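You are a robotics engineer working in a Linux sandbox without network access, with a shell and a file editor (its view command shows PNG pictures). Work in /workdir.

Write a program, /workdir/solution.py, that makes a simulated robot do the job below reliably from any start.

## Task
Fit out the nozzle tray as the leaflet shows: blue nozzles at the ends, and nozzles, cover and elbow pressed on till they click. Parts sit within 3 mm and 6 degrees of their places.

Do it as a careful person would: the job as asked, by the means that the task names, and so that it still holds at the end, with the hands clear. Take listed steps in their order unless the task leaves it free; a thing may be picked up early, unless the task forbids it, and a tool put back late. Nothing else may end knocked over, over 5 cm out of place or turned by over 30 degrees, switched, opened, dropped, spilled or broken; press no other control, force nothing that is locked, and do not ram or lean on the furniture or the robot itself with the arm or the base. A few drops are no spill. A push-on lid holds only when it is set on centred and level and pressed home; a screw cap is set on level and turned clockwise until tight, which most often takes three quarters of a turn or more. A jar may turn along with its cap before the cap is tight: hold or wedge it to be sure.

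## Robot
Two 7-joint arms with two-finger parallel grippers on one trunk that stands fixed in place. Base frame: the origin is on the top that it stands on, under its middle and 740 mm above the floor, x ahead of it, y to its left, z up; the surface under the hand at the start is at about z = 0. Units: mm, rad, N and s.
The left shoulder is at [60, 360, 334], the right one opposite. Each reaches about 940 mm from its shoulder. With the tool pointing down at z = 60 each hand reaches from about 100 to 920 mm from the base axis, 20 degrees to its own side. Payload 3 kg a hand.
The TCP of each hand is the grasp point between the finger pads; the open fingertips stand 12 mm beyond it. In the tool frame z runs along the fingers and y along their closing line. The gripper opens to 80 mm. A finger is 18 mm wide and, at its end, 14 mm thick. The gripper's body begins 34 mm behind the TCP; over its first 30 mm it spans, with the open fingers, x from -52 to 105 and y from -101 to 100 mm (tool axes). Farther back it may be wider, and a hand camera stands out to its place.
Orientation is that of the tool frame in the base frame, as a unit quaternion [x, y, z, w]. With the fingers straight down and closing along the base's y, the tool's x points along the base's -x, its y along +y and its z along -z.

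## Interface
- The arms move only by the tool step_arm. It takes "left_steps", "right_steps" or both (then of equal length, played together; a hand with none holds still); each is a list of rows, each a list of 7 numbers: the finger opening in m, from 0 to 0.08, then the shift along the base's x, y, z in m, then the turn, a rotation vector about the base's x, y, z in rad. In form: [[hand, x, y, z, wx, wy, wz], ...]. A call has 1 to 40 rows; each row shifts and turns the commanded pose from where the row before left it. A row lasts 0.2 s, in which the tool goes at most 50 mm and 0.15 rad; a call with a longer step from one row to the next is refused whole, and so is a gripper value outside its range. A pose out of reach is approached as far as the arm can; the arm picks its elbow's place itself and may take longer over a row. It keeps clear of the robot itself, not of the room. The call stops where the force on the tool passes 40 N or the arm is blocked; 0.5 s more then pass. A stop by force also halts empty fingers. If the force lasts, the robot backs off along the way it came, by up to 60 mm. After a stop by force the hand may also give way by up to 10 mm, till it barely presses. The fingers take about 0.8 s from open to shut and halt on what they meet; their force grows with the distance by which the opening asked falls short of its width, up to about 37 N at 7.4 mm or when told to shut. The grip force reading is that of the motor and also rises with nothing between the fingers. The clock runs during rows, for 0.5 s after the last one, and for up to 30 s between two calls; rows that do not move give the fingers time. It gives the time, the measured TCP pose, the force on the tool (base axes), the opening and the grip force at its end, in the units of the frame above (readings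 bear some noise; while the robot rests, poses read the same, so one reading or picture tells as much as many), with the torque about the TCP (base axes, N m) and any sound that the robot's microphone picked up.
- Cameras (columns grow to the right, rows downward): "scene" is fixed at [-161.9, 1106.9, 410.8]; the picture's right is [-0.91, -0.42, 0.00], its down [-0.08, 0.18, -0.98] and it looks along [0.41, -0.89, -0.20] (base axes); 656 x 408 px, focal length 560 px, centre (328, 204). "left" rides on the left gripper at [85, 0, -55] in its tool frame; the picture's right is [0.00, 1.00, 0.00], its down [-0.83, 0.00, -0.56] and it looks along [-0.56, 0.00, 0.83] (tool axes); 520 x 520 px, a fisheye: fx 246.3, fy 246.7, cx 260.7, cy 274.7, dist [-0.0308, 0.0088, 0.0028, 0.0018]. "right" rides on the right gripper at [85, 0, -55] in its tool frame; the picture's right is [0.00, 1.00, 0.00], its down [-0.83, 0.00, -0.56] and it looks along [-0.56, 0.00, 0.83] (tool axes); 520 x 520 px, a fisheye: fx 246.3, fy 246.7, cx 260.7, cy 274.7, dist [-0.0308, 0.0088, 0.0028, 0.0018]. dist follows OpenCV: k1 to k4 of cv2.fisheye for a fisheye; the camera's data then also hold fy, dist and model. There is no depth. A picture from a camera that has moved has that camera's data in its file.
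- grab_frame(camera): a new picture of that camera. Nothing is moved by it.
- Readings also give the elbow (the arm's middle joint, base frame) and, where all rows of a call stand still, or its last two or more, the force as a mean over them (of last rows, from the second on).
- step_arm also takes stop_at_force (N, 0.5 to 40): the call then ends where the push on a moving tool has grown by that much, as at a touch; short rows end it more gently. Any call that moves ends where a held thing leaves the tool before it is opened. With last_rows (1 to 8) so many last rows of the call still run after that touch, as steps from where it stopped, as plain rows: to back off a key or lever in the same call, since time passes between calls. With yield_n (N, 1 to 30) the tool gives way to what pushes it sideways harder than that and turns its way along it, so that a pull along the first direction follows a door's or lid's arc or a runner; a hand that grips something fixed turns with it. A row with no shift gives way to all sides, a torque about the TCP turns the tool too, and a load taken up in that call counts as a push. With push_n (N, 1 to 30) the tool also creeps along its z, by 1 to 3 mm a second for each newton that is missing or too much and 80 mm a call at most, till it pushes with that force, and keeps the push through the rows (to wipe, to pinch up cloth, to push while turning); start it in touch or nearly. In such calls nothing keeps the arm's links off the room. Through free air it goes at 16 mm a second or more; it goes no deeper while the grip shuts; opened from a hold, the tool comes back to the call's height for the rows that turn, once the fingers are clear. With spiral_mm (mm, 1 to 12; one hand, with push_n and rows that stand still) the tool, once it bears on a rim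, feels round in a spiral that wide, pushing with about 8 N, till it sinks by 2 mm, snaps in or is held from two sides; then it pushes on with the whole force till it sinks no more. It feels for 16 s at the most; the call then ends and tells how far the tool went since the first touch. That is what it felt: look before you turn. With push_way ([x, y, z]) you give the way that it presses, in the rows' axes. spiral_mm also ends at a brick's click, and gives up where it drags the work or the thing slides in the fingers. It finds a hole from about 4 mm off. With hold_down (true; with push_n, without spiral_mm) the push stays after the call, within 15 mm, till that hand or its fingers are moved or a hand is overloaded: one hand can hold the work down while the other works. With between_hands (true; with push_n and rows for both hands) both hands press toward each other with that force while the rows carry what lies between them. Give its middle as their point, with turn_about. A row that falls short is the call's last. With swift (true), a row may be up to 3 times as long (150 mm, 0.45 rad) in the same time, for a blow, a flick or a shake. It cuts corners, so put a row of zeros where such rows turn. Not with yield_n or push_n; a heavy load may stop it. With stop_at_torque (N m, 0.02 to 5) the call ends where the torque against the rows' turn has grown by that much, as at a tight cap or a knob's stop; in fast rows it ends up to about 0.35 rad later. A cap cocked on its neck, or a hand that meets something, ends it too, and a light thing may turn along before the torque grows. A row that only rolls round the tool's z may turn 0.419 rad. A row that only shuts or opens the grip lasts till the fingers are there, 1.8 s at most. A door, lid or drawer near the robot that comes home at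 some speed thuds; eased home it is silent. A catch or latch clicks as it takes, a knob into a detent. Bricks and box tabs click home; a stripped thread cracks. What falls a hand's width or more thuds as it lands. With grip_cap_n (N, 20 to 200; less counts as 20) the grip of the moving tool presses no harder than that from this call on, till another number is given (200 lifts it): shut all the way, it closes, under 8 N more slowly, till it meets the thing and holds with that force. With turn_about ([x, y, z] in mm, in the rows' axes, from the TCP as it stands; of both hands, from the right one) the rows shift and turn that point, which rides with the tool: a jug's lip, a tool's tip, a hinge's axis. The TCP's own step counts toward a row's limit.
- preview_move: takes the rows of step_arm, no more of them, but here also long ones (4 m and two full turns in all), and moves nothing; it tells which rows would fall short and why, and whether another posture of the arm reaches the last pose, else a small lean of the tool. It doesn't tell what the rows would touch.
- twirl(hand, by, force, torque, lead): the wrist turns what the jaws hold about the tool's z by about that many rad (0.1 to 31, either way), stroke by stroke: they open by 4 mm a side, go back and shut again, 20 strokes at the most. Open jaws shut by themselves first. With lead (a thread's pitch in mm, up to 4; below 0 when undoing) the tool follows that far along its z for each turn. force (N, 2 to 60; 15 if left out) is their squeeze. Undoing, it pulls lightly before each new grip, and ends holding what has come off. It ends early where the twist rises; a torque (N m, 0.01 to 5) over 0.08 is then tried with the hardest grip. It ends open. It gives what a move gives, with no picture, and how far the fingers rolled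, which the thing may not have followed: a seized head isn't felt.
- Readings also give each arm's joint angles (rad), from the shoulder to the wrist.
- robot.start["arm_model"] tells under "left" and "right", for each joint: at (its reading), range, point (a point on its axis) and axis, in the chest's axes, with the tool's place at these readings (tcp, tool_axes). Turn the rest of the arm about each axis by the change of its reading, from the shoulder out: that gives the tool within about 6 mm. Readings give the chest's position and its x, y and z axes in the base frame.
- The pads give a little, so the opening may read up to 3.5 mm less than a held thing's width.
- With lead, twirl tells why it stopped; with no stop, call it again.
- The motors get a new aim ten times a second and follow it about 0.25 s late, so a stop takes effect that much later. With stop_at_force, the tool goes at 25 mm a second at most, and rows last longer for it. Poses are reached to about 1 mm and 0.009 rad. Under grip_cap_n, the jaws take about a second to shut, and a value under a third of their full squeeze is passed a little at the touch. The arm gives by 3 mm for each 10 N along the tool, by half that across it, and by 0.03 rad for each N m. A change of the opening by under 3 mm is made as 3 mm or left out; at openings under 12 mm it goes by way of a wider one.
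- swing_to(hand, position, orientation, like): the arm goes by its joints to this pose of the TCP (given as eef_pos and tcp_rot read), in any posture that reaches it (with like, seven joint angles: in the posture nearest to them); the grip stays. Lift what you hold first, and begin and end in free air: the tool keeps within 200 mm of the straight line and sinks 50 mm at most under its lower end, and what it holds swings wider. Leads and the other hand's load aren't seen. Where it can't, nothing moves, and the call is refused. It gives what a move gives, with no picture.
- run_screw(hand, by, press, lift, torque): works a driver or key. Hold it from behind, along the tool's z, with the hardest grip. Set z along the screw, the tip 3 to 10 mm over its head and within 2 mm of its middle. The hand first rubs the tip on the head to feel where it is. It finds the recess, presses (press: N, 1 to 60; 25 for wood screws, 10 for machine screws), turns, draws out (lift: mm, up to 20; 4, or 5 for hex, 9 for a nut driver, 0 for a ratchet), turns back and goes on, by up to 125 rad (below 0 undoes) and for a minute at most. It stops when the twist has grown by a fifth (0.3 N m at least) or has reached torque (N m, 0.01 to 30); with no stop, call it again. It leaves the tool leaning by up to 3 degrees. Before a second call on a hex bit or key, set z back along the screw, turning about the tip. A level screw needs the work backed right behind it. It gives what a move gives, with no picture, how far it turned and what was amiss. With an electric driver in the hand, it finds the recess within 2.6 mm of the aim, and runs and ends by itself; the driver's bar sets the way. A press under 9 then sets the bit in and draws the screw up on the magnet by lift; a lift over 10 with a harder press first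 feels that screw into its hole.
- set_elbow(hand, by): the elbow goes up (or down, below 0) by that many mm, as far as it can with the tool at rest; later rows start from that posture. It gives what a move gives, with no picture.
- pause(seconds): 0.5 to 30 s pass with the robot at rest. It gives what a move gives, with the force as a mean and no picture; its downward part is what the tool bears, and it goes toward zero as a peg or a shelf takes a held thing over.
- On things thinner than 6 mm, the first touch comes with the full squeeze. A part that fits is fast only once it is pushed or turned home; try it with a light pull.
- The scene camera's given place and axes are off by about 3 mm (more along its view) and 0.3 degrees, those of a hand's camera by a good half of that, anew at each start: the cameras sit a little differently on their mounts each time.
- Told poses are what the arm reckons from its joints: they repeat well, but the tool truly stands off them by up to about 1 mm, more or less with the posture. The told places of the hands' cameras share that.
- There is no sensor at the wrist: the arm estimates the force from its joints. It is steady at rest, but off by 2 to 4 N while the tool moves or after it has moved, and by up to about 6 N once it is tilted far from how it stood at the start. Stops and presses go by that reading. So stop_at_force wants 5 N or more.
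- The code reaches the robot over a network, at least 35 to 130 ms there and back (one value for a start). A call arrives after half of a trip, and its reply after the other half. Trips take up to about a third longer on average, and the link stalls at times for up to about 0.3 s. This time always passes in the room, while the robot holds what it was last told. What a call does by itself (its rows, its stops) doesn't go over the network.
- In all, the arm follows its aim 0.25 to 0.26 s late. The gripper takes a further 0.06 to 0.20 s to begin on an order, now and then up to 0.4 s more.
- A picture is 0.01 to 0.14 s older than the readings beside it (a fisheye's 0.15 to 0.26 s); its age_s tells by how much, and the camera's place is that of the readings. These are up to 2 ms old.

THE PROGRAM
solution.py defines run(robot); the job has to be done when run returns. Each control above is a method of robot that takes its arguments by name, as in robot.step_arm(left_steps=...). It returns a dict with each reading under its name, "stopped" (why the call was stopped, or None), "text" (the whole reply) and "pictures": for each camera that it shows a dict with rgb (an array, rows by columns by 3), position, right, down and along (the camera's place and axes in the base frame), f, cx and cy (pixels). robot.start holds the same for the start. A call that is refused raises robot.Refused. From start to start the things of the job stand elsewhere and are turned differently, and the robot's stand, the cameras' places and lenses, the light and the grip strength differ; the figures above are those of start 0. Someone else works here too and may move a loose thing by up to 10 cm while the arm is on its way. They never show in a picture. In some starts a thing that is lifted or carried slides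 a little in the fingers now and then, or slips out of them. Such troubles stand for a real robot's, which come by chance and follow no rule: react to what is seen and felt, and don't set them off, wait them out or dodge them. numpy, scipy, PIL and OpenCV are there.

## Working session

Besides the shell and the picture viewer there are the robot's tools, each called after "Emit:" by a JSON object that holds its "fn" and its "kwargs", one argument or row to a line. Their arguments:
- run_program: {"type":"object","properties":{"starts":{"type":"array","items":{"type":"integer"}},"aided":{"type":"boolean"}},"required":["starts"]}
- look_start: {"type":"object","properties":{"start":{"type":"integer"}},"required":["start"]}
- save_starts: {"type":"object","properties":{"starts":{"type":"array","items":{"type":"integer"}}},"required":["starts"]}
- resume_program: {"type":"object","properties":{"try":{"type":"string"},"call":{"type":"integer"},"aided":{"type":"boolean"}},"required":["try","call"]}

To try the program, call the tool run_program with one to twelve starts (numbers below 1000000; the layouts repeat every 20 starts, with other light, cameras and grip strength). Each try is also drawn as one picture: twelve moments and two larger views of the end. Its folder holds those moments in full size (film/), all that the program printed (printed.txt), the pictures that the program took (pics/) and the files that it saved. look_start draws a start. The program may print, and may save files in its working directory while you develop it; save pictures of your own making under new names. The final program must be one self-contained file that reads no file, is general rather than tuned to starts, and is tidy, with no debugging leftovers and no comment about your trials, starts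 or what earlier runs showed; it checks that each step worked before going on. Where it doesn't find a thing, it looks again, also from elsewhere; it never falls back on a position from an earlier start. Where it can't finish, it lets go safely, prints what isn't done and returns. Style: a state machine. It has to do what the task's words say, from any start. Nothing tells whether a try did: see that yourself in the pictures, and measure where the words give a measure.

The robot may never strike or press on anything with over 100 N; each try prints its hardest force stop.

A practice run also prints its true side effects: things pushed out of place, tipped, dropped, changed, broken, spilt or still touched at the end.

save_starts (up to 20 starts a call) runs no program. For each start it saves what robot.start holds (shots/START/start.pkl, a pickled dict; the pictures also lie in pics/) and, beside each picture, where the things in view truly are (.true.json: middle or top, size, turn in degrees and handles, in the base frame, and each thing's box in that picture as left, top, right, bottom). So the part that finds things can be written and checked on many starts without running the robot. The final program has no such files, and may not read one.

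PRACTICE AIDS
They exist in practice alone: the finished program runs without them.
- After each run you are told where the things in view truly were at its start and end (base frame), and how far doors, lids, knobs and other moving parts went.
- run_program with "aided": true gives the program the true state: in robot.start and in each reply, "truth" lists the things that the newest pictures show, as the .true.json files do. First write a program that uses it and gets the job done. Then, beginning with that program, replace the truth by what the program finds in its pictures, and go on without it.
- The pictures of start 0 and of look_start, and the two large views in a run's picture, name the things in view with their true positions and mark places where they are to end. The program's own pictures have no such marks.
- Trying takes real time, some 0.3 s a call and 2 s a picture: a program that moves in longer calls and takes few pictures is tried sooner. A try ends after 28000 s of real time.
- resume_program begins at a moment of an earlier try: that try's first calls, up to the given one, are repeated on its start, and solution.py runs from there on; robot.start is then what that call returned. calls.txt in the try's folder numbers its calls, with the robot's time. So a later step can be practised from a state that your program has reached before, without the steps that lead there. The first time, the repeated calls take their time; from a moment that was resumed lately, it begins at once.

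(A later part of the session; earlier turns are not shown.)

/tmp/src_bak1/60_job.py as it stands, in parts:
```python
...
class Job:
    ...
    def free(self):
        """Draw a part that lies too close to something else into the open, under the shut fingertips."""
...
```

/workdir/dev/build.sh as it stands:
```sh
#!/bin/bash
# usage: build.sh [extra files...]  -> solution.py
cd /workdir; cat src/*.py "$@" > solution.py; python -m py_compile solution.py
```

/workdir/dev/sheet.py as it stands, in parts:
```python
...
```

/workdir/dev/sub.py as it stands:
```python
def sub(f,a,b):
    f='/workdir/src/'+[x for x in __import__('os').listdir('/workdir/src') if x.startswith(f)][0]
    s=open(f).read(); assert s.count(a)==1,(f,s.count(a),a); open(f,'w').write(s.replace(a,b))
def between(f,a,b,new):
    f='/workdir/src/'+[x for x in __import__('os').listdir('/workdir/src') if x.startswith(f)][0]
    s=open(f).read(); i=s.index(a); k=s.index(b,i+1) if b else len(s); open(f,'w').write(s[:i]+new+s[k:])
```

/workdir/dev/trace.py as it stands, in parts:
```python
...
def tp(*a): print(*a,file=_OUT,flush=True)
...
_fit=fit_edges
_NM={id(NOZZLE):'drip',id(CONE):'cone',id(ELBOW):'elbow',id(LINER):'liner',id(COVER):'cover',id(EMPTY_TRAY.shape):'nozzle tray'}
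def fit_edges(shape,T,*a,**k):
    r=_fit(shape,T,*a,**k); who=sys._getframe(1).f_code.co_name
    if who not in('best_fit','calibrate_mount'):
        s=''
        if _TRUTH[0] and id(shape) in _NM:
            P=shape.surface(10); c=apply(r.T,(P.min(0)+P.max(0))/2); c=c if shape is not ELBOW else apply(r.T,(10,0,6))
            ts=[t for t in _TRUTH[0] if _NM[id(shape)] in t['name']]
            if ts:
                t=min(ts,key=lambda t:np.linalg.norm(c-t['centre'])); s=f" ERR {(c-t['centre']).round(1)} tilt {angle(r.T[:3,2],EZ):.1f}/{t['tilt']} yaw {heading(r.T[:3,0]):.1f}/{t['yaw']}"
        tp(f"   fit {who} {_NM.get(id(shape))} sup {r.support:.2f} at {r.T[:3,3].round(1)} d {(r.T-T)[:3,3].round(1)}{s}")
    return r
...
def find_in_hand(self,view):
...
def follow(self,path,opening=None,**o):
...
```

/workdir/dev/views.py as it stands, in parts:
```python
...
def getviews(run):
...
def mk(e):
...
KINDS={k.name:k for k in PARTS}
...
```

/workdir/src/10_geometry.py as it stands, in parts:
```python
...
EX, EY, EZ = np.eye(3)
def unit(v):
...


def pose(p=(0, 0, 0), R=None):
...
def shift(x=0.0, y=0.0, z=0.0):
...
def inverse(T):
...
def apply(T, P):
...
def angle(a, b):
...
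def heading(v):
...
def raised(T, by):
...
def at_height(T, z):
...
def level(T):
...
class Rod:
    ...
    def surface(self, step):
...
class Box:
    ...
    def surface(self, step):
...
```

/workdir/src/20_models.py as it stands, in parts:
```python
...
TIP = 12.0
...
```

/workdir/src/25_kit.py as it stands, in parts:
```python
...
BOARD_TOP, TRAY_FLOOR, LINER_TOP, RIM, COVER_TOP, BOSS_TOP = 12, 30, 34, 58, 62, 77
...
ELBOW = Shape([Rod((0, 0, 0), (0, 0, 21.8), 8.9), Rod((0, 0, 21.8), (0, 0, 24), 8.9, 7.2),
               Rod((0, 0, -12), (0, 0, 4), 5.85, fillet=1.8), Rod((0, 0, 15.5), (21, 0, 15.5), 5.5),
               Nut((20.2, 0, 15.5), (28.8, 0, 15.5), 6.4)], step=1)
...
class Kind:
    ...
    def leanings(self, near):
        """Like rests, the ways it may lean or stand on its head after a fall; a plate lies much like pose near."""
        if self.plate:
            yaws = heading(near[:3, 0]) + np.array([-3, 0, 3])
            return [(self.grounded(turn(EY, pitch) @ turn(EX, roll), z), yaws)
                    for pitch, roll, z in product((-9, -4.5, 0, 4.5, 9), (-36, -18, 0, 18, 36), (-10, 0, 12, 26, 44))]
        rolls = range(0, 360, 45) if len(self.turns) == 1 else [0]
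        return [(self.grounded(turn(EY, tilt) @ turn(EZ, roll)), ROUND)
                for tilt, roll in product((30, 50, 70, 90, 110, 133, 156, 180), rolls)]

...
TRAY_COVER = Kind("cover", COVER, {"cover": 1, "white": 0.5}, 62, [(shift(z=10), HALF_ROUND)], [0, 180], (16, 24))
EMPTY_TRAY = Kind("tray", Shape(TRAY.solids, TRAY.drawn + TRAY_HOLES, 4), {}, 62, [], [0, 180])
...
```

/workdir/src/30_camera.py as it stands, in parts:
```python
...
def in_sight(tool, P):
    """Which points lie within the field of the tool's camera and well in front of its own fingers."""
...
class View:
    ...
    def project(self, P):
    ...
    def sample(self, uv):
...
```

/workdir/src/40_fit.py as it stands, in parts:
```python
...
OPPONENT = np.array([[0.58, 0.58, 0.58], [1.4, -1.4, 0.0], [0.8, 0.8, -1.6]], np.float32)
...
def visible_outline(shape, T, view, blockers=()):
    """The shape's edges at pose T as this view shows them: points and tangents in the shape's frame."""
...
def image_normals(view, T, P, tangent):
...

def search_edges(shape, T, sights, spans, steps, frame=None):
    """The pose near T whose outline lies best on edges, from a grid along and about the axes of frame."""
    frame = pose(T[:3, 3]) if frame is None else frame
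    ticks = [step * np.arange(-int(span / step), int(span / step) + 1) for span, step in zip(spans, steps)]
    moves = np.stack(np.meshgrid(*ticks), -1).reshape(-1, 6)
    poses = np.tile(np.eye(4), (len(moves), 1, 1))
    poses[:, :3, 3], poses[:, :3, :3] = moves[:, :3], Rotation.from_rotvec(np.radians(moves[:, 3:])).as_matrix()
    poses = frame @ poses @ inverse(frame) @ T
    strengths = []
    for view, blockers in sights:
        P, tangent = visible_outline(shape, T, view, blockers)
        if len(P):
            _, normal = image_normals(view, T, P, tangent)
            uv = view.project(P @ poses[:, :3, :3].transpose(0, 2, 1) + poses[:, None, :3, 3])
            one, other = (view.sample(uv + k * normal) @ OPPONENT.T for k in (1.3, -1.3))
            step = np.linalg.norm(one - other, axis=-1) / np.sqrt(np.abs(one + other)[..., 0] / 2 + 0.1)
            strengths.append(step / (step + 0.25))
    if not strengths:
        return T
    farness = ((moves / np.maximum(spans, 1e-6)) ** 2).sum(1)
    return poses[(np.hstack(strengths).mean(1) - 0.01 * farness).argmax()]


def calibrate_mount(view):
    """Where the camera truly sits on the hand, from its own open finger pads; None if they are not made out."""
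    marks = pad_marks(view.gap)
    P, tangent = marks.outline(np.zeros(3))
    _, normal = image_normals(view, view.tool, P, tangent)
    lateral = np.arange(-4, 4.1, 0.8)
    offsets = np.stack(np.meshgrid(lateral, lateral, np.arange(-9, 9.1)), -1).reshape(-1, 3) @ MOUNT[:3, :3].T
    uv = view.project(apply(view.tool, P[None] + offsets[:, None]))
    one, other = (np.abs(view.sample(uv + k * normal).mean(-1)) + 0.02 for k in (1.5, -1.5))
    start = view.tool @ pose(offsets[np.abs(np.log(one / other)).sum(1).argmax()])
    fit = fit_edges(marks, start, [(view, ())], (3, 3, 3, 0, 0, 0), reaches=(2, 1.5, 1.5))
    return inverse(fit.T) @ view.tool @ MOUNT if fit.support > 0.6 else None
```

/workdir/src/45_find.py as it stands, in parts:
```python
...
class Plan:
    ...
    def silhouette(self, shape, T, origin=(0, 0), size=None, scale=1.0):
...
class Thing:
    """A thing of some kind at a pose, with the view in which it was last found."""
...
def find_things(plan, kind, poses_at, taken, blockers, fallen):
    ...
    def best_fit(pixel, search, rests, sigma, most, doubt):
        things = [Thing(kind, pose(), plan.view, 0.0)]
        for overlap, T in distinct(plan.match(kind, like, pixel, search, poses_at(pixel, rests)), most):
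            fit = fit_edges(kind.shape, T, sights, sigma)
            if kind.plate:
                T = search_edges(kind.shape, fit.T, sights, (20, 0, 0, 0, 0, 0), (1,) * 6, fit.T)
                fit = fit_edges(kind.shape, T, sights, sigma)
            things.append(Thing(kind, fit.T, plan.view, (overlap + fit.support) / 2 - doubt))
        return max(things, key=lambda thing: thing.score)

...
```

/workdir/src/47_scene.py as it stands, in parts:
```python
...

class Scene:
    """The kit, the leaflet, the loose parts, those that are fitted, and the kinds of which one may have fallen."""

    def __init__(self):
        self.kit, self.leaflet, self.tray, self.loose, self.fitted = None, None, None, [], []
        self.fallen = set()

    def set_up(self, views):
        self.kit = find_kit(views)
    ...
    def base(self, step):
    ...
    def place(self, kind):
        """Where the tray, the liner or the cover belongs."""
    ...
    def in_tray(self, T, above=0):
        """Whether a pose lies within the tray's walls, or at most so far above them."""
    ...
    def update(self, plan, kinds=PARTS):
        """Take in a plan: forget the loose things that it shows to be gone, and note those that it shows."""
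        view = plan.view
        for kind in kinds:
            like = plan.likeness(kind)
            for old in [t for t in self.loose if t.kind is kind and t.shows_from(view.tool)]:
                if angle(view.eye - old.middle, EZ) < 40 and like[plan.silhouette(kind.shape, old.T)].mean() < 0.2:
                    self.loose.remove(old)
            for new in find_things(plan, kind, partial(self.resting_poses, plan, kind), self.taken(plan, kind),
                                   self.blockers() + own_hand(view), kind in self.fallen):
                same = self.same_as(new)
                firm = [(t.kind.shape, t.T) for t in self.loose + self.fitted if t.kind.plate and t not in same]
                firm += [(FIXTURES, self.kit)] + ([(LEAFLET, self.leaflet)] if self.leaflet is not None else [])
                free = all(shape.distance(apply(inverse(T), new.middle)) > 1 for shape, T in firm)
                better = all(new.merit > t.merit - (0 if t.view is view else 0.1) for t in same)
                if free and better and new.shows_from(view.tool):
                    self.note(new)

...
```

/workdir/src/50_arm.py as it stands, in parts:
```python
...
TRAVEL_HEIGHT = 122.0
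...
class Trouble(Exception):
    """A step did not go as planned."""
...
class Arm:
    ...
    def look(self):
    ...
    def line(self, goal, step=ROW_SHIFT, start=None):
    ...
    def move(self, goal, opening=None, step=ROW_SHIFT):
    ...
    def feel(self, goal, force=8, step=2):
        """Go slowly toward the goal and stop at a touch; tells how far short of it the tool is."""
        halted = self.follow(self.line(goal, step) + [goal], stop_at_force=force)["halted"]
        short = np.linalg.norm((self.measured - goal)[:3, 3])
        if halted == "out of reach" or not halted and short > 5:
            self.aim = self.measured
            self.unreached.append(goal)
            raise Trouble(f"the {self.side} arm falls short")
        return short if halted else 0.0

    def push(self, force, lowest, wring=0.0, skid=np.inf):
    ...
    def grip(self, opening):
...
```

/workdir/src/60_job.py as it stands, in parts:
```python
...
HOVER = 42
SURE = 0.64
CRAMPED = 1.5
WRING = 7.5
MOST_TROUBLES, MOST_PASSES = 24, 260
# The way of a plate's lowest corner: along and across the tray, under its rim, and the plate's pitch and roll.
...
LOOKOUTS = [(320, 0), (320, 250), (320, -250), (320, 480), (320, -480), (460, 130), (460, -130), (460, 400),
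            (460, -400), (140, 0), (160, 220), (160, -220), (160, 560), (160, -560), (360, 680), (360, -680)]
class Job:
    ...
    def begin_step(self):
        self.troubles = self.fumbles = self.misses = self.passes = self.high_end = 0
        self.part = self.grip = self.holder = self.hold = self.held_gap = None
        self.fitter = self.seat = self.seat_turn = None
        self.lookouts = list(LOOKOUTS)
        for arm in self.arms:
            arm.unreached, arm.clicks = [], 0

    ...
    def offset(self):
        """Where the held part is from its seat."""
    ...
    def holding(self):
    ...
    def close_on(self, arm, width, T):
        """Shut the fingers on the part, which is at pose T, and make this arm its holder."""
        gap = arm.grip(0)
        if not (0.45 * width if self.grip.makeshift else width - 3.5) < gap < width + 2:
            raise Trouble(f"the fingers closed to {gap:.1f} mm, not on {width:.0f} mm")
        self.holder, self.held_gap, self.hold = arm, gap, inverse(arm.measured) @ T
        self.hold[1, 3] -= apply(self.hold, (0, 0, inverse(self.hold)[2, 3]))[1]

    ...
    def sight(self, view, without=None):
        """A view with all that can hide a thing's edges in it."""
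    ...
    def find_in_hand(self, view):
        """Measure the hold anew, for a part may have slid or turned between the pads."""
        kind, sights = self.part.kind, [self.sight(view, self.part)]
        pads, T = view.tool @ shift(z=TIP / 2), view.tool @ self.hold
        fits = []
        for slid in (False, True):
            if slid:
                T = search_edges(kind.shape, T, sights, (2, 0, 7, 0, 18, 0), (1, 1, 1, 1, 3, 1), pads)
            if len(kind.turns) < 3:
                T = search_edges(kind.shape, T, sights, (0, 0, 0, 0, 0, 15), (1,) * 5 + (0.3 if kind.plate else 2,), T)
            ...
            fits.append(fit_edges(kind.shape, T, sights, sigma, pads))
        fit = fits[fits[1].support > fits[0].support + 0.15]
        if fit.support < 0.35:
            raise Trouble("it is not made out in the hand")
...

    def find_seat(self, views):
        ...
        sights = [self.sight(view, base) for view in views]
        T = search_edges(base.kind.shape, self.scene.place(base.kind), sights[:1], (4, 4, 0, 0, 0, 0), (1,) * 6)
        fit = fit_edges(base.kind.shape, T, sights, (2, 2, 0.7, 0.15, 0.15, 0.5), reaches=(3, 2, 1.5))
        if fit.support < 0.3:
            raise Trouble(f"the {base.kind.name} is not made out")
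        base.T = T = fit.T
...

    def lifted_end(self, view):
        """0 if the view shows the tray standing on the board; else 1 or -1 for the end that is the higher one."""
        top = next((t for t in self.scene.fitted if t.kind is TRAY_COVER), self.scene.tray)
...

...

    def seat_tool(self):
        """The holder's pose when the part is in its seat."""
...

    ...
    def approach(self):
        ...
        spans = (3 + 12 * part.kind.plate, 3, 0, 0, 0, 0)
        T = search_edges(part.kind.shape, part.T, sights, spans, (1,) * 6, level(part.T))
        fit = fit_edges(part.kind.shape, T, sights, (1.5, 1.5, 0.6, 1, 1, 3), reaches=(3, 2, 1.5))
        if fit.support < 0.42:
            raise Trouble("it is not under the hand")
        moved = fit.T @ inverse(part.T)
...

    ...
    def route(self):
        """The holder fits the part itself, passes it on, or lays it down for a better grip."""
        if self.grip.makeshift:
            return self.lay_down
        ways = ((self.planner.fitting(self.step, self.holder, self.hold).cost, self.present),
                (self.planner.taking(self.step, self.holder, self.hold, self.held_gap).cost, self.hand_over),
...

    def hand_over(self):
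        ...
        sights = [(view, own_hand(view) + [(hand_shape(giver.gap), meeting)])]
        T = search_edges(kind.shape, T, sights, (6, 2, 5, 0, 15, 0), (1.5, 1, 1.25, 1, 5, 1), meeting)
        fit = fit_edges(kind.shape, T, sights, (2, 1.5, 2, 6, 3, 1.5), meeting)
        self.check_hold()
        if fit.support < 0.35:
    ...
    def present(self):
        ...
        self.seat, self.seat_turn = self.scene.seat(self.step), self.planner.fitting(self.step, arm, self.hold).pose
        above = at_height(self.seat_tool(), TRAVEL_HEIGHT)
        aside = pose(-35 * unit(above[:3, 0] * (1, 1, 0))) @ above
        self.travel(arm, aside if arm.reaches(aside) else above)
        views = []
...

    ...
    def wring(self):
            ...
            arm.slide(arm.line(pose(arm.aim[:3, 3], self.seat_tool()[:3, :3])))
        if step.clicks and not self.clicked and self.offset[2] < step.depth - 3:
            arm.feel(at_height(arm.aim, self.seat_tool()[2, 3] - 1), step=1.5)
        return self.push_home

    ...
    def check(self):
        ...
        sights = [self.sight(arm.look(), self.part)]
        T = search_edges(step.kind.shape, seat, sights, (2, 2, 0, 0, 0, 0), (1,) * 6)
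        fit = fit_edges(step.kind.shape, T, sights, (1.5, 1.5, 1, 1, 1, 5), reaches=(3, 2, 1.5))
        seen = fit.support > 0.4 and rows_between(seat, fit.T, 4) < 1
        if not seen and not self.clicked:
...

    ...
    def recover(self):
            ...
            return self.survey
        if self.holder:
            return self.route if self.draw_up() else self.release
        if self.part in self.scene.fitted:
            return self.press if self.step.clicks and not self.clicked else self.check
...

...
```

View /workdir/v/a.png

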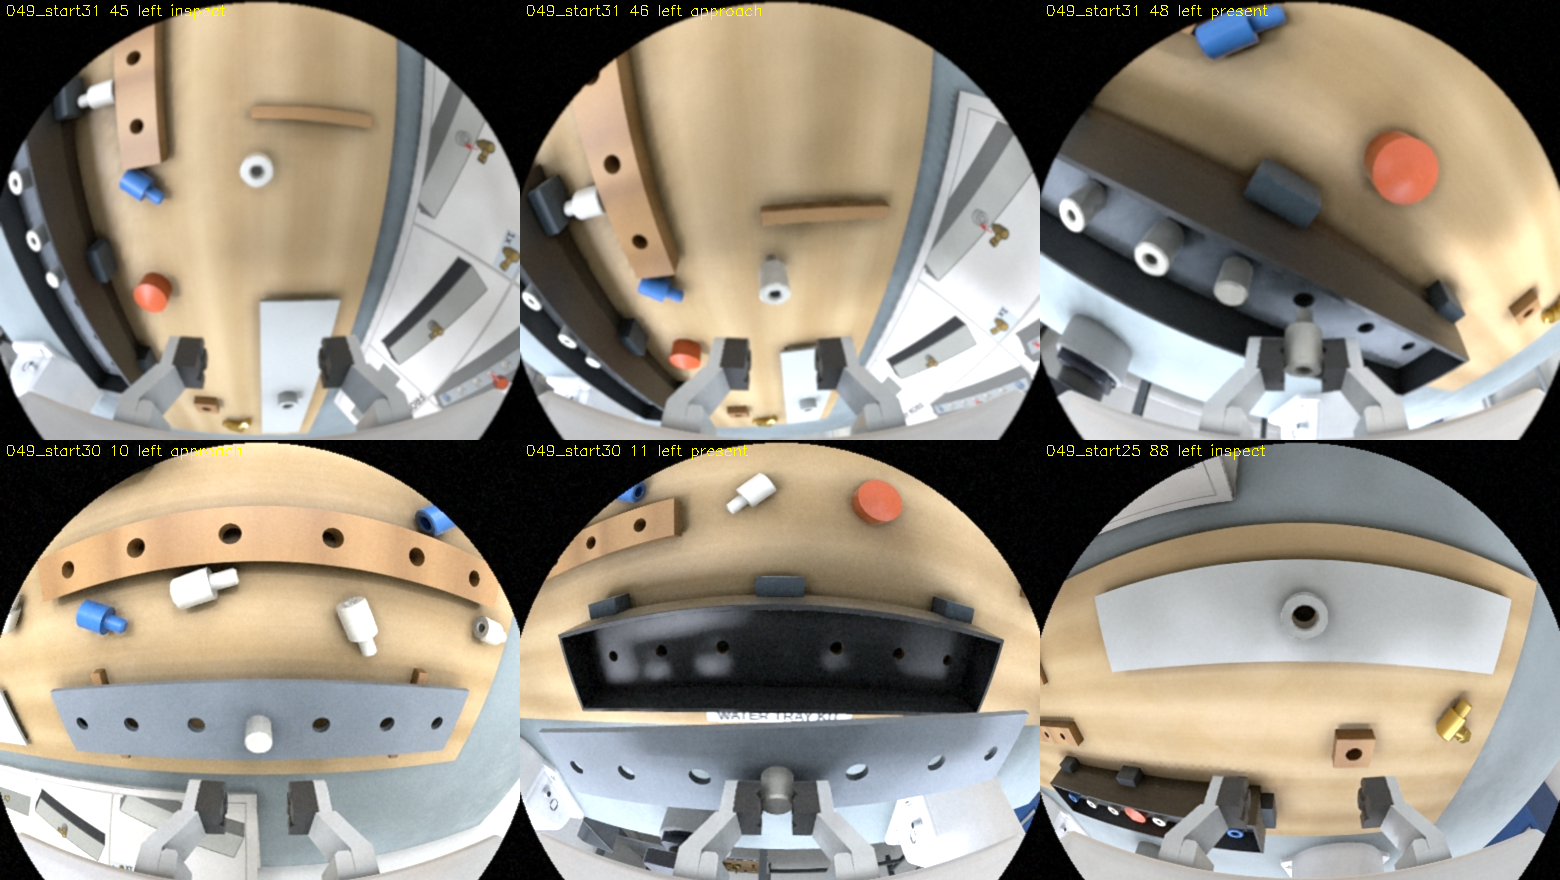

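```bash
cd /workdir/dev; cat > /tmp/ed.py <<'EOF'
from sub import *
between('40_','def search_edges','def calibrate_mount','''def search_edges(shape, T, sights, spans, steps, frame=None):
    """The few distinct poses near T whose outlines lie best on edges, from a grid along and about the axes of frame."""
    frame = pose(T[:3, 3]) if frame is None else frame
    ticks = [step * np.arange(-int(span / step), int(span / step) + 1) for span, step in zip(spans, steps)]
    moves = np.stack(np.meshgrid(*ticks), -1).reshape(-1, 6)
    poses = np.tile(np.eye(4), (len(moves), 1, 1))
    poses[:, :3, 3], poses[:, :3, :3] = moves[:, :3], Rotation.from_rotvec(np.radians(moves[:, 3:])).as_matrix()
    poses = frame @ poses @ inverse(frame) @ T
    strengths, outlines = [], []
    for view, blockers in sights:
        P, tangent = visible_outline(shape, T, view, blockers)
        if len(P):
            _, normal = image_normals(view, T, P, tangent)
            uv = view.project(P @ poses[:, :3, :3].transpose(0, 2, 1) + poses[:, None, :3, 3])
            one, other = (view.sample(uv + k * normal) @ OPPONENT.T for k in (1.3, -1.3))
            step = np.linalg.norm(one - other, axis=-1) / np.sqrt(np.abs(one + other)[..., 0] / 2 + 0.1)
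            strengths.append(step / (step + 0.25))
            outlines.append(uv)
    if not strengths:
        return [T]
    merit = np.hstack(strengths).mean(1) - 0.01 * ((moves / np.maximum(spans, 1e-6)) ** 2).sum(1)
    outlines, best, least = np.hstack(outlines), [], 0.75 * merit.max()
    while not best or len(best) < 4 and merit.max() > max(least, 0):
        best.append(merit.argmax())
        merit[np.linalg.norm(outlines - outlines[best[-1]], axis=-1).mean(1) < 3.5] = 0
    return list(poses[best])


def fit_best(shape, starts, sights, sigma, frame=None, reaches=(3, 2, 1.5)):
    """Refine each of the starts; a later one has to fit clearly better than the first."""
    fits = [fit_edges(shape, T, sights, sigma, frame, reaches) for T in starts]
    return max(fits, key=lambda fit: fit.support + 0.1 * (fit is fits[0]))


''')
sub('45_','''                T = search_edges(kind.shape, fit.T, sights, (20, 0, 0, 0, 0, 0), (1,) * 6, fit.T)
                fit = fit_edges(kind.shape, T, sights, sigma)
''','''                starts = search_edges(kind.shape, fit.T, sights, (20, 0, 0, 0, 0, 0), (1,) * 6, fit.T)
                fit = fit_best(kind.shape, starts, sights, sigma)
''')
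between('60_','''        pads, T = view.tool''','''        fit = fits[fits''','''        pads, fits = view.tool @ shift(z=TIP / 2), []
        for slid in (False, True):
            starts = [view.tool @ self.hold]
            if slid:
                starts = search_edges(kind.shape, fits[0].T, sights, (2, 0, 7, 0, 18, 0), (1, 1, 1, 1, 3, 1), pads)
            if len(kind.turns) < 3:
                steps = (1,) * 5 + (0.3 if kind.plate else 2,)
                starts = [U for T in starts for U in search_edges(kind.shape, T, sights, (0,) * 5 + (15,), steps, T)]
            sigma = (1.5, 0.4, 1.5, 0.7, 3, 4) if slid or kind.plate else (0.15, 0.4, 0.3, 0.5, 0.3, 4)
            fits.append(fit_best(kind.shape, starts, sights, sigma, pads, (5, 3, 2, 1.5)))
''')
sub('60_','''        T = search_edges(base.kind.shape, self.scene.place(base.kind), sights[:1], (4, 4, 0, 0, 0, 0), (1,) * 6)
        fit = fit_edges(base.kind.shape, T, sights, (2, 2, 0.7, 0.15, 0.15, 0.5), reaches=(3, 2, 1.5))
''','''        starts = search_edges(base.kind.shape, self.scene.place(base.kind), sights[:1], (4, 4, 0, 0, 0, 0), (1,) * 6)
        fit = fit_best(base.kind.shape, starts, sights, (2, 2, 0.7, 0.15, 0.15, 0.5))
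''')
between('60_','''        """0 if the view shows''','''    def seat_tool(self''','''        """0 if the view shows the tray on the board, 1 or -1 for its higher end if it is lifted, None if unclear."""
        top = next((t for t in self.scene.fitted if t.kind is TRAY_COVER), self.scene.tray)
        shape, home, rim = top.kind.shape, self.scene.place(top.kind), raised(self.scene.kit, RIM)
        sights = [self.sight(view, top)]
        starts = search_edges(shape, raised(home, 3), sights, (6, 3, 6, 0, 1.8, 0), (1.5, 1.5, 1.5, 1, 0.6, 1), rim)
        fit = fit_best(shape, starts, sights, (3, 2, 3, 0.5, 1, 1), rim)
        P = apply(fit.T @ inverse(home) @ rim, np.outer(range(-150, 151, 10), EX))
        lifted = np.any(in_sight(view.tool, P) & (P[:, 2] > RIM + 2.5))
        return int(lifted * np.sign(P[-1, 2] - P[0, 2])) if fit.support > 0.35 else None

    def draw_up(self):
        """Lift what is held, and tell whether it came free. A part that takes the tray along is put back."""
        arm, start = self.holder, self.holder.measured
        if self.scene.in_tray(start @ self.hold, 32) and not self.part.kind.plate:
            for rise in (8, 17):
                arm.move(raised(start, rise), step=3)
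                if self.holding() and self.lifted_end(arm.look()) != 0:
                    arm.feel(start, step=1.5)
                    return False
        arm.move(raised(start, 30), step=10)
        return True

''')
sub('60_','''        T = search_edges(part.kind.shape, part.T, sights, spans, (1,) * 6, level(part.T))
        fit = fit_edges(part.kind.shape, T, sights, (1.5, 1.5, 0.6, 1, 1, 3), reaches=(3, 2, 1.5))
        if fit.support < 0.42:
''','''        starts = search_edges(part.kind.shape, part.T, sights, spans, (1,) * 6, level(part.T))
        fit = fit_best(part.kind.shape, starts, sights, (1.5, 1.5, 0.6, 1, 1, 3))
        if fit.support < 0.42:
            self.scene.loose.remove(part)
            self.lookouts = [part.middle] + LOOKOUTS
''')
sub('60_','''        T = search_edges(kind.shape, T, sights, (6, 2, 5, 0, 15, 0), (1.5, 1, 1.25, 1, 5, 1), meeting)
        fit = fit_edges(kind.shape, T, sights, (2, 1.5, 2, 6, 3, 1.5), meeting)
''','''        starts = search_edges(kind.shape, T, sights, (6, 2, 5, 0, 15, 0), (1.5, 1, 1.25, 1, 5, 1), meeting)
        fit = fit_best(kind.shape, starts, sights, (2, 1.5, 2, 6, 3, 1.5), meeting, (5, 3, 2, 1.5))
''')
sub('60_','''        T = search_edges(step.kind.shape, seat, sights, (2, 2, 0, 0, 0, 0), (1,) * 6)
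        fit = fit_edges(step.kind.shape, T, sights, (1.5, 1.5, 1, 1, 1, 5), reaches=(3, 2, 1.5))
''','''        starts = search_edges(step.kind.shape, seat, sights, (2, 2, 0, 0, 0, 0), (1,) * 6)
        fit = fit_best(step.kind.shape, starts, sights, (1.5, 1.5, 1, 1, 1, 5))
''')
sub('60_','''        if step.clicks and not self.clicked and self.offset[2] < step.depth - 3:
            arm.feel(at_height(arm.aim, self.seat_tool()[2, 3] - 1), step=1.5)
''','')
sub('50_','''        halted = self.follow(self.line(goal, step) + [goal], stop_at_force=force)["halted"]
        short = np.linalg.norm((self.measured - goal)[:3, 3])
        if halted == "out of reach" or not halted and short > 5:
            self.aim = self.measured
            self.unreached.append(goal)
            raise Trouble(f"the {self.side} arm falls short")
        return short if halted else 0.0
''','''        reply = self.follow(self.line(goal, step) + [goal], stop_at_force=force)
        miss = (self.measured - goal)[:3, 3]
        touched = reply["halted"] or unit(miss) @ reply[self.side + "_ft_force"] > 5
        if reply["halted"] == "out of reach" or not touched and np.linalg.norm(miss) > 5:
            self.unreached.append(goal)
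            raise Trouble(f"the {self.side} arm falls short")
        return np.linalg.norm(miss) if touched else 0.0
''')
sub('25_','product((30, 50, 70,','product((0, 30, 50, 70,')
sub('47_','''                if angle(view.eye - old.middle, EZ) < 40 and like[plan.silhouette(kind.shape, old.T)].mean() < 0.2:
                    self.loose.remove(old)
''','''                doubtful = old.score < SURE or like[plan.silhouette(kind.shape, old.T)].mean() < 0.2
                if doubtful and angle(view.eye - old.middle, EZ) < 40:
                    self.loose.remove(old)
''')
sub('47_','''class Scene:''','''SURE = 0.64


class Scene:''')
sub('60_','SURE = 0.64\n','')
sub('47_','forget the loose things that it shows to be gone, and','forget the loose things that it leaves in doubt, and')
# variety for a held part
sub('60_','''        if self.grip.makeshift:
            return self.lay_down
''','''        if self.grip.makeshift or self.setbacks >= 4:
            return self.lay_down
''')
sub('60_','''        self.holder, self.held_gap, self.hold = arm, gap, inverse(arm.measured) @ T
''','''        self.holder, self.held_gap, self.hold, self.setbacks = arm, gap, inverse(arm.measured) @ T, 0
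''')
sub('60_','self.misses = self.passes','self.misses = self.setbacks = self.passes')
sub('60_','''        if self.holder:
            return self.route if self.draw_up()''','''        if self.holder:
            self.setbacks += 1
            return self.route if self.draw_up()''')
sub('60_','''        above = at_height(self.seat_tool(), TRAVEL_HEIGHT)
        aside = pose(-35 * unit(above[:3, 0] * (1, 1, 0))) @ above
''','''        above = at_height(self.seat_tool(), TRAVEL_HEIGHT + 12 * self.setbacks)
        aside = pose(-(35, 10)[self.setbacks % 2] * unit(above[:3, 0] * (1, 1, 0))) @ above
''')
EOF
PYTHONPATH=. python /tmp/ed.py; cd ..; dev/build.sh; cd dev; cat > thand.py <<'EOF'
# replay find_in_hand on recorded views; compare with truth
from views import *
import time
np.set_printoptions(suppress=True,precision=1,linewidth=200)
NM={'white nozzle':'drip','blue nozzle':'drip','cone':'cone','elbow':'elbow','liner':'liner','cover':'cover'}
class J(Job):
    def __init__(s): pass
rows=[]
for run in sys.argv[1:]:
  for d in sorted(glob.glob(f'/workdir/runs/{run}*')):
    r=d.split('/')[-1]
    for i,e in enumerate(getviews(r)):
        if e['label'] in('present','wring','push_home') and e['truth']:
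            v=mk(e); k=KINDS[e['part'][0]]; j=J(); j.scene=Scene(); j.scene.kit=e['kit']; j.scene.tray=Thing(EMPTY_TRAY,e['tray'])
            j.scene.fitted=[Thing(KINDS[n],T) for n,T in e['fitted']]; j.part=Thing(k,e['part'][1]); j.hold=e['hold']; j.holder=True
            t=time.time()
            try: j.find_in_hand(v)
            except Trouble: print(r,i,k.name,'FAIL'); continue
            T=v.tool@j.hold; P=k.shape.surface(10); c=apply(T,(P.min(0)+P.max(0))/2) if k.shape is not ELBOW else apply(T,(10,0,6))
            ts=[t_ for t_ in e['truth'] if NM[k.name] in t_['name']]
            if not ts: continue
            tr=min(ts,key=lambda t:np.linalg.norm(c-t['centre'])); err=c-tr['centre']; dt=angle(T[:3,2],EZ)-tr['tilt']; dy=(heading(T[:3,0])-tr['yaw']+90)%180-90 if len(k.turns)<3 else 0
            rows.append((k.name,*err,dt,dy,time.time()-t))
            if np.linalg.norm(err[:2])>2.4 or abs(err[2])>2.8 or abs(dt)>4.5 or abs(dy)>(1 if k.plate else 3): print(r,i,e['label'],k.name,err,round(dt,1),round(dy,1))
for n in NM:
    a=np.array([x[1:] for x in rows if x[0]==n])
    if len(a): print(n,len(a),'mean',a.mean(0),'sd',a.std(0))
EOF
python thand.py 047 049
```

```text
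047_start23 59 present cone [ 2.2 -1.2  1.2] 0.3 0
047_start24 29 present white nozzle [ 0.7  2.8 -0.3] -0.7 0
047_start24 30 wring white nozzle [ 1.1  2.5 -0.5] -0.7 0
047_start24 32 present white nozzle [ 0.2  1.7 -0.9] -4.8 0
047_start24 33 present white nozzle [-0.2  1.8 -0.9] -5.6 0
047_start24 34 wring white nozzle [ 0.5  1.4 -0.3] -5.7 0
047_start24 43 wring white nozzle [ 0.9  1.6 -1. ] -4.5 0
047_start27 33 present white nozzle [2.4 0.3 0. ] -0.9 0
047_start58 29 present white nozzle [ 2.2  1.1 -0.4] -0.6 0
047_start58 30 present white nozzle [2.3 0.9 0.1] -0.9 0
047_start58 43 present white nozzle [ 2.   1.5 -0.2] -1.9 0
047_start58 55 push_home blue nozzle [0.7 3.  1. ] 1.1 0
047_start58 58 push_home blue nozzle [0.7 3.1 1.4] -0.6 0
white nozzle 77 mean [ 0.7  0.5 -0.3 -1.1  0.   0.2] sd [0.9 0.9 0.6 1.4 0.  0.1]
blue nozzle 39 mean [ 0.5  0.6 -0.8 -1.1  0.   0.3] sd [0.9 1.  0.8 1.6 0.  0.1]
cone 25 mean [ 0.9 -0.2  0.2 -0.4  0.   0.3] sd [0.8 0.8 0.6 0.4 0.  0.1]
elbow 8 mean [-0.3  0.2 -0.6 -0.8 -0.1  2.9] sd [1.  0.6 0.5 0.1 0.2 0.1]
liner 22 mean [-0.1  0.1 -0.4  0.2  0.1  0.8] sd [0.9 0.7 0.4 0.3 0.2 0.2]
cover 8 mean [-0.2  0.5 -1.6  0.  -0.   1.3] sd [0.9 0.6 0.4 0.4 0.2 0.6]
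```

```bash
cd /workdir/dev; cat > ttray.py <<'EOF'
from views import *
class J(Job):
    def __init__(s): pass
n=0
for run in sys.argv[1:]:
  for d in sorted(glob.glob(f'/workdir/runs/{run}*')):
    r=d.split('/')[-1]
    for i,e in enumerate(getviews(r)):
        if e['label'] in('check','wring','push_home','draw_up') and e['truth'] and not (e['hold'] is not None and KINDS[e['part'][0]].plate):
            v=mk(e); k=KINDS[e['part'][0]]; j=J(); j.scene=Scene(); j.scene.kit=e['kit']; j.scene.tray=Thing(EMPTY_TRAY,e['tray'])
            j.scene.fitted=[Thing(KINDS[n],T) for n,T in e['fitted']]; j.part=Thing(k,e['part'][1]); j.hold=e['hold']; j.holder=e['hold'] is not None
            if e['label']=='check' and run<'049': j.scene.fitted.append(j.part)
            res=j.lifted_end(v); tr=[t['centre'] for t in e['truth'] if 'nozzle tray' in t['name']]; n+=1
            if res!=0 or tr and tr[0][2]>35.5: print(r,i,e['label'],k.name,res,tr)
print(n)
EOF
python ttray.py 044 047 049; cd ..; dev/build.sh dev/trace.py dev/inject.py; sed -i "s/who=sys._getframe(1).f_code.co_name\n    if who not in('best_fit'/X/" dev/trace.py; python - <<'EOF'
s=open('/workdir/dev/trace.py').read()
a=s.index("def fit_edges("); b=s.index("_fih=")
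new='''def _say(who,shape,T,r):
    if who not in('best_fit','calibrate_mount','<listcomp>','fit_best'):
        s=''
        if _TRUTH[0] and id(shape) in _NM:
            P=shape.surface(10); c=apply(r.T,(P.min(0)+P.max(0))/2); c=c if shape is not ELBOW else apply(r.T,(10,0,6))
            ts=[t for t in _TRUTH[0] if _NM[id(shape)] in t['name']]
            if ts:
                t=min(ts,key=lambda t:np.linalg.norm(c-t['centre'])); s=f" ERR {(c-t['centre']).round(1)} tilt {angle(r.T[:3,2],EZ):.1f}/{t['tilt']} yaw {heading(r.T[:3,0]):.1f}/{t['yaw']}"
        tp(f"   fit {who} {_NM.get(id(shape))} sup {r.support:.2f} at {r.T[:3,3].round(1)} d {(r.T-T)[:3,3].round(1)}{s}")
    return r
def fit_edges(shape,T,*a,**k): return _say(sys._getframe(1).f_code.co_name,shape,T,_fit(shape,T,*a,**k))
_fb=fit_best
def fit_best(shape,S,*a,**k): return _say(sys._getframe(1).f_code.co_name,shape,S[0],_fb(shape,S,*a,**k))
'''
open('/workdir/dev/trace.py','w').write(s[:a]+new+s[b:])
EOF
dev/build.sh dev/trace.py dev/inject.py
```

```text
044_start36 45 check blue nozzle -1 [[250.0, -210.0, 35.0]]
047_start23 47 check blue nozzle 1 [[250.0, -113.0, 38.0]]
047_start23 52 wring cone 1 [[250.0, -113.0, 38.0]]
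047_start23 55 wring cone 1 [[250.0, -113.0, 38.0]]
047_start58 49 check blue nozzle -1 [[250.0, -110.0, 35.0]]
049_start25 17 draw_up white nozzle -1 [[250.0, -110.0, 39.0]]
049_start26 39 draw_up white nozzle 1 [[250.0, -9.0, 39.0]]
049_start31 31 draw_up white nozzle -1 [[250.0, -110.0, 40.0]]
049_start31 50 draw_up white nozzle 0 [[250.0, -109.0, 36.0]]
164
```

Emit:
{"fn": "run_program", "kwargs": {
  "starts": [25,30,31,32],
  "aided": true
}}

```text
start 25: the program crashed; ended at 15 s after 10 calls; force stops 0; side effects: none; picture: runs/050_start25/film.png
truly, at the start (base frame, mm): tray liner middle [440.0, 80.0, 30.0], turned -90.0 degrees; splash cone middle [375.0, -191.0, 23.0], turned 151.0 degrees; white drip nozzle middle [340.0, 200.0, 28.0], turned -90.0 degrees; white drip nozzle middle [340.0, 112.0, 28.0], turned -90.0 degrees; blue drip nozzle middle [311.0, 153.0, 20.0], turned -114.0 degrees; white drip nozzle middle [377.0, 56.0, 20.0], turned 145.0 degrees; white drip nozzle middle [366.0, -45.0, 20.0], turned -143.0 degrees; blue drip nozzle middle [381.0, -5.0, 20.0], turned -73.0 degrees; tray cover middle [440.0, -300.0, 25.0], turned -90.0 degrees; feed elbow middle [362.0, -434.0, 20.0], turned -114.0 degrees; tray leaflet middle [622.0, -52.0, 133.0], turned -93.0 degrees; tray kit board middle [335.0, -110.0, 16.0], turned -90.0 degrees; nozzle tray middle [250.0, -110.0, 35.0], turned -90.0 degrees
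truly, at the end (base frame, mm): tray liner middle [440.0, 80.0, 30.0], turned -90.0 degrees; splash cone middle [375.0, -191.0, 23.0], turned 151.0 degrees; white drip nozzle middle [340.0, 200.0, 28.0], turned -90.0 degrees; white drip nozzle middle [340.0, 112.0, 28.0], turned -90.0 degrees; blue drip nozzle middle [311.0, 153.0, 20.0], turned -114.0 degrees; white drip nozzle middle [377.0, 56.0, 20.0], turned 145.0 degrees; white drip nozzle middle [366.0, -45.0, 20.0], turned -143.0 degrees; blue drip nozzle middle [381.0, -5.0, 20.0], turned -73.0 degrees; tray cover middle [440.0, -300.0, 25.0], turned -90.0 degrees; feed elbow middle [362.0, -434.0, 20.0], turned -114.0 degrees; tray leaflet middle [622.0, -52.0, 133.0], turned -93.0 degrees; tray kit board middle [335.0, -110.0, 16.0], turned -90.0 degrees; nozzle tray middle [250.0, -110.0, 35.0], turned -90.0 degrees
Traceback (most recent call last):
  File "solution.py", line 1986, in run
    _JOB[0]=j; j.run(); _dump(); tp('END',j.left.readings['time_s'],[s.kind.name for s in j.steps])
               ~~~~~^^
  File "solution.py", line 1385, in run
    state = state()
  File "solution.py", line 1903, in g
    try: r=f(self)
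           ~^^^^^^
  File "solution.py", line 1539, in survey
    self.scene.set_up([plan.view for plan in plans])
    ~~~~~~~~~~~~~~~~~^^^^^^^^^^^^^^^^^^^^^^^^^^^^^^^
  File "solution.py", line 810, in set_up
    self.kit = find_kit(views)
               ~~~~~~~~^^^^^^^
  File "solution.py", line 775, in find_kit
    fit = fit_edges(KIT, T, sights, (4, 4, 0, 0, 0, 2))
  File "solution.py", line 1936, in fit_edges
    def fit_edges(shape,T,*a,**k): return _say(sys._getframe(1).f_code.co_name,shape,T,_fit(shape,T,*a,**k))
                                                                                       ~~~~^^^^^^^^^^^^^^^^
  File "solution.py", line 502, in fit_edges
    frame = pose(T[:3, 3]) if frame is None else frame
                 ~^^^^^^^
TypeError: list indices must be integers or slices, not tuple

start 30: the program crashed; ended at 16 s after 10 calls; force stops 0; side effects: none; picture: runs/050_start30/film.png
truly, at the start (base frame, mm): tray liner middle [440.0, 80.0, 30.0], turned -90.0 degrees; splash cone middle [350.0, -168.0, 23.0], turned 67.0 degrees; white drip nozzle middle [370.0, 236.0, 20.0], turned 87.0 degrees; white drip nozzle middle [384.0, 130.0, 20.0], turned 31.0 degrees; blue drip nozzle middle [309.0, 174.0, 20.0], turned 126.0 degrees; white drip nozzle middle [362.0, 56.0, 20.0], turned 103.0 degrees; white drip nozzle middle [347.0, -91.0, 20.0], turned 129.0 degrees; blue drip nozzle middle [375.0, -4.0, 20.0], turned 65.0 degrees; tray cover middle [440.0, -300.0, 25.0], turned -90.0 degrees; feed elbow middle [374.0, -339.0, 20.0], turned -8.0 degrees; tray leaflet middle [628.0, -130.0, 133.0], turned -89.0 degrees; tray kit board middle [335.0, -110.0, 16.0], turned -90.0 degrees; nozzle tray middle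 [250.0, -110.0, 35.0], turned -90.0 degrees
truly, at the end (base frame, mm): tray liner middle [440.0, 80.0, 30.0], turned -90.0 degrees; splash cone middle [350.0, -168.0, 23.0], turned 67.0 degrees; white drip nozzle middle [370.0, 236.0, 20.0], turned 87.0 degrees; white drip nozzle middle [384.0, 130.0, 20.0], turned 31.0 degrees; blue drip nozzle middle [309.0, 174.0, 20.0], turned 126.0 degrees; white drip nozzle middle [362.0, 56.0, 20.0], turned 103.0 degrees; white drip nozzle middle [347.0, -91.0, 20.0], turned 129.0 degrees; blue drip nozzle middle [375.0, -4.0, 20.0], turned 65.0 degrees; tray cover middle [440.0, -300.0, 25.0], turned -90.0 degrees; feed elbow middle [374.0, -339.0, 20.0], turned -8.0 degrees; tray kit board middle [335.0, -110.0, 16.0], turned -90.0 degrees; nozzle tray middle [250.0, -110.0, 35.0], turned -90.0 degrees
Traceback (most recent call last):
  File "solution.py", line 1986, in run
    _JOB[0]=j; j.run(); _dump(); tp('END',j.left.readings['time_s'],[s.kind.name for s in j.steps])
               ~~~~~^^
  File "solution.py", line 1385, in run
    state = state()
  File "solution.py", line 1903, in g
    try: r=f(self)
           ~^^^^^^
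  File "solution.py", line 1539, in survey
    self.scene.set_up([plan.view for plan in plans])
    ~~~~~~~~~~~~~~~~~^^^^^^^^^^^^^^^^^^^^^^^^^^^^^^^
  File "solution.py", line 810, in set_up
    self.kit = find_kit(views)
               ~~~~~~~~^^^^^^^
  File "solution.py", line 775, in find_kit
    fit = fit_edges(KIT, T, sights, (4, 4, 0, 0, 0, 2))
  File "solution.py", line 1936, in fit_edges
    def fit_edges(shape,T,*a,**k): return _say(sys._getframe(1).f_code.co_name,shape,T,_fit(shape,T,*a,**k))
                                                                                       ~~~~^^^^^^^^^^^^^^^^
  File "solution.py", line 502, in fit_edges
    frame = pose(T[:3, 3]) if frame is None else frame
                 ~^^^^^^^
TypeError: list indices must be integers or slices, not tuple

start 31: the program crashed; ended at 16 s after 10 calls; force stops 0; side effects: none; picture: runs/050_start31/film.png
truly, at the start (base frame, mm): tray liner middle [440.0, 80.0, 30.0], turned -90.0 degrees; splash cone middle [325.0, -142.0, 23.0], turned -173.0 degrees; white drip nozzle middle [334.0, 240.0, 20.0], turned 160.0 degrees; white drip nozzle middle [340.0, 112.0, 28.0], turned -90.0 degrees; blue drip nozzle middle [315.0, 184.0, 20.0], turned 51.0 degrees; white drip nozzle middle [340.0, 68.0, 28.0], turned -90.0 degrees; white drip nozzle middle [343.0, -89.0, 20.0], turned -87.0 degrees; blue drip nozzle middle [336.0, -61.0, 20.0], turned -38.0 degrees; tray cover middle [440.0, -300.0, 25.0], turned -90.0 degrees; feed elbow middle [370.0, -404.0, 20.0], turned 52.0 degrees; tray leaflet middle [615.0, -155.0, 133.0], turned -91.0 degrees; tray kit board middle [335.0, -110.0, 16.0], turned -90.0 degrees
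truly, at the end (base frame, mm): tray liner middle [440.0, 80.0, 30.0], turned -90.0 degrees; splash cone middle [325.0, -142.0, 23.0], turned -173.0 degrees; white drip nozzle middle [334.0, 240.0, 20.0], turned 160.0 degrees; white drip nozzle middle [340.0, 112.0, 28.0], turned -90.0 degrees; blue drip nozzle middle [315.0, 184.0, 20.0], turned 51.0 degrees; white drip nozzle middle [340.0, 68.0, 28.0], turned -90.0 degrees; white drip nozzle middle [343.0, -89.0, 20.0], turned -87.0 degrees; blue drip nozzle middle [336.0, -61.0, 20.0], turned -38.0 degrees; tray cover middle [440.0, -300.0, 25.0], turned -90.0 degrees; feed elbow middle [370.0, -404.0, 20.0], turned 52.0 degrees; tray kit board middle [335.0, -110.0, 16.0], turned -90.0 degrees; nozzle tray middle [250.0, -110.0, 35.0], turned -90.0 degrees
Traceback (most recent call last):
  File "solution.py", line 1986, in run
    _JOB[0]=j; j.run(); _dump(); tp('END',j.left.readings['time_s'],[s.kind.name for s in j.steps])
               ~~~~~^^
  File "solution.py", line 1385, in run
    state = state()
  File "solution.py", line 1903, in g
    try: r=f(self)
           ~^^^^^^
  File "solution.py", line 1539, in survey
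    self.scene.set_up([plan.view for plan in plans])
    ~~~~~~~~~~~~~~~~~^^^^^^^^^^^^^^^^^^^^^^^^^^^^^^^
  File "solution.py", line 810, in set_up
    self.kit = find_kit(views)
               ~~~~~~~~^^^^^^^
  File "solution.py", line 775, in find_kit
    fit = fit_edges(KIT, T, sights, (4, 4, 0, 0, 0, 2))
  File "solution.py", line 1936, in fit_edges
    def fit_edges(shape,T,*a,**k): return _say(sys._getframe(1).f_code.co_name,shape,T,_fit(shape,T,*a,**k))
                                                                                       ~~~~^^^^^^^^^^^^^^^^
  File "solution.py", line 502, in fit_edges
    frame = pose(T[:3, 3]) if frame is None else frame
                 ~^^^^^^^
TypeError: list indices must be integers or slices, not tuple

start 32: the program crashed; ended at 15 s after 10 calls; force stops 0; side effects: none; picture: runs/050_start32/film.png
truly, at the start (base frame, mm): tray liner middle [440.0, 80.0, 30.0], turned -90.0 degrees; splash cone middle [326.0, -263.0, 23.0], turned 93.0 degrees; white drip nozzle middle [340.0, 200.0, 28.0], turned -90.0 degrees; white drip nozzle middle [340.0, 112.0, 28.0], turned -90.0 degrees; blue drip nozzle middle [369.0, 171.0, 20.0], turned -178.0 degrees; white drip nozzle middle [365.0, 67.0, 20.0], turned -120.0 degrees; white drip nozzle middle [380.0, -2.0, 20.0], turned -63.0 degrees; blue drip nozzle middle [340.0, 24.0, 28.0], turned -90.0 degrees; tray cover middle [440.0, -300.0, 25.0], turned -90.0 degrees; feed elbow middle [337.0, -445.0, 20.0], turned -121.0 degrees; tray leaflet middle [615.0, -104.0, 133.0], turned -91.0 degrees; tray kit board middle [335.0, -110.0, 16.0], turned -90.0 degrees; nozzle tray middle [250.0, -110.0, 35.0], turned -90.0 degrees
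truly, at the end (base frame, mm): tray liner middle [440.0, 80.0, 30.0], turned -90.0 degrees; splash cone middle [326.0, -263.0, 23.0], turned 93.0 degrees; white drip nozzle middle [340.0, 200.0, 28.0], turned -90.0 degrees; white drip nozzle middle [340.0, 112.0, 28.0], turned -90.0 degrees; blue drip nozzle middle [369.0, 171.0, 20.0], turned -178.0 degrees; white drip nozzle middle [365.0, 67.0, 20.0], turned -120.0 degrees; white drip nozzle middle [380.0, -2.0, 20.0], turned -63.0 degrees; blue drip nozzle middle [340.0, 24.0, 28.0], turned -90.0 degrees; tray cover middle [440.0, -300.0, 25.0], turned -90.0 degrees; feed elbow middle [337.0, -445.0, 20.0], turned -121.0 degrees; tray kit board middle [335.0, -110.0, 16.0], turned -90.0 degrees; nozzle tray middle [250.0, -110.0, 35.0], turned -90.0 degrees
Traceback (most recent call last):
  File "solution.py", line 1986, in run
    _JOB[0]=j; j.run(); _dump(); tp('END',j.left.readings['time_s'],[s.kind.name for s in j.steps])
               ~~~~~^^
  File "solution.py", line 1385, in run
    state = state()
  File "solution.py", line 1903, in g
    try: r=f(self)
           ~^^^^^^
  File "solution.py", line 1539, in survey
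    self.scene.set_up([plan.view for plan in plans])
    ~~~~~~~~~~~~~~~~~^^^^^^^^^^^^^^^^^^^^^^^^^^^^^^^
  File "solution.py", line 810, in set_up
    self.kit = find_kit(views)
               ~~~~~~~~^^^^^^^
  File "solution.py", line 775, in find_kit
    fit = fit_edges(KIT, T, sights, (4, 4, 0, 0, 0, 2))
  File "solution.py", line 1936, in fit_edges
    def fit_edges(shape,T,*a,**k): return _say(sys._getframe(1).f_code.co_name,shape,T,_fit(shape,T,*a,**k))
                                                                                       ~~~~^^^^^^^^^^^^^^^^
  File "solution.py", line 502, in fit_edges
    frame = pose(T[:3, 3]) if frame is None else frame
                 ~^^^^^^^
TypeError: list indices must be integers or slices, not tuple
```

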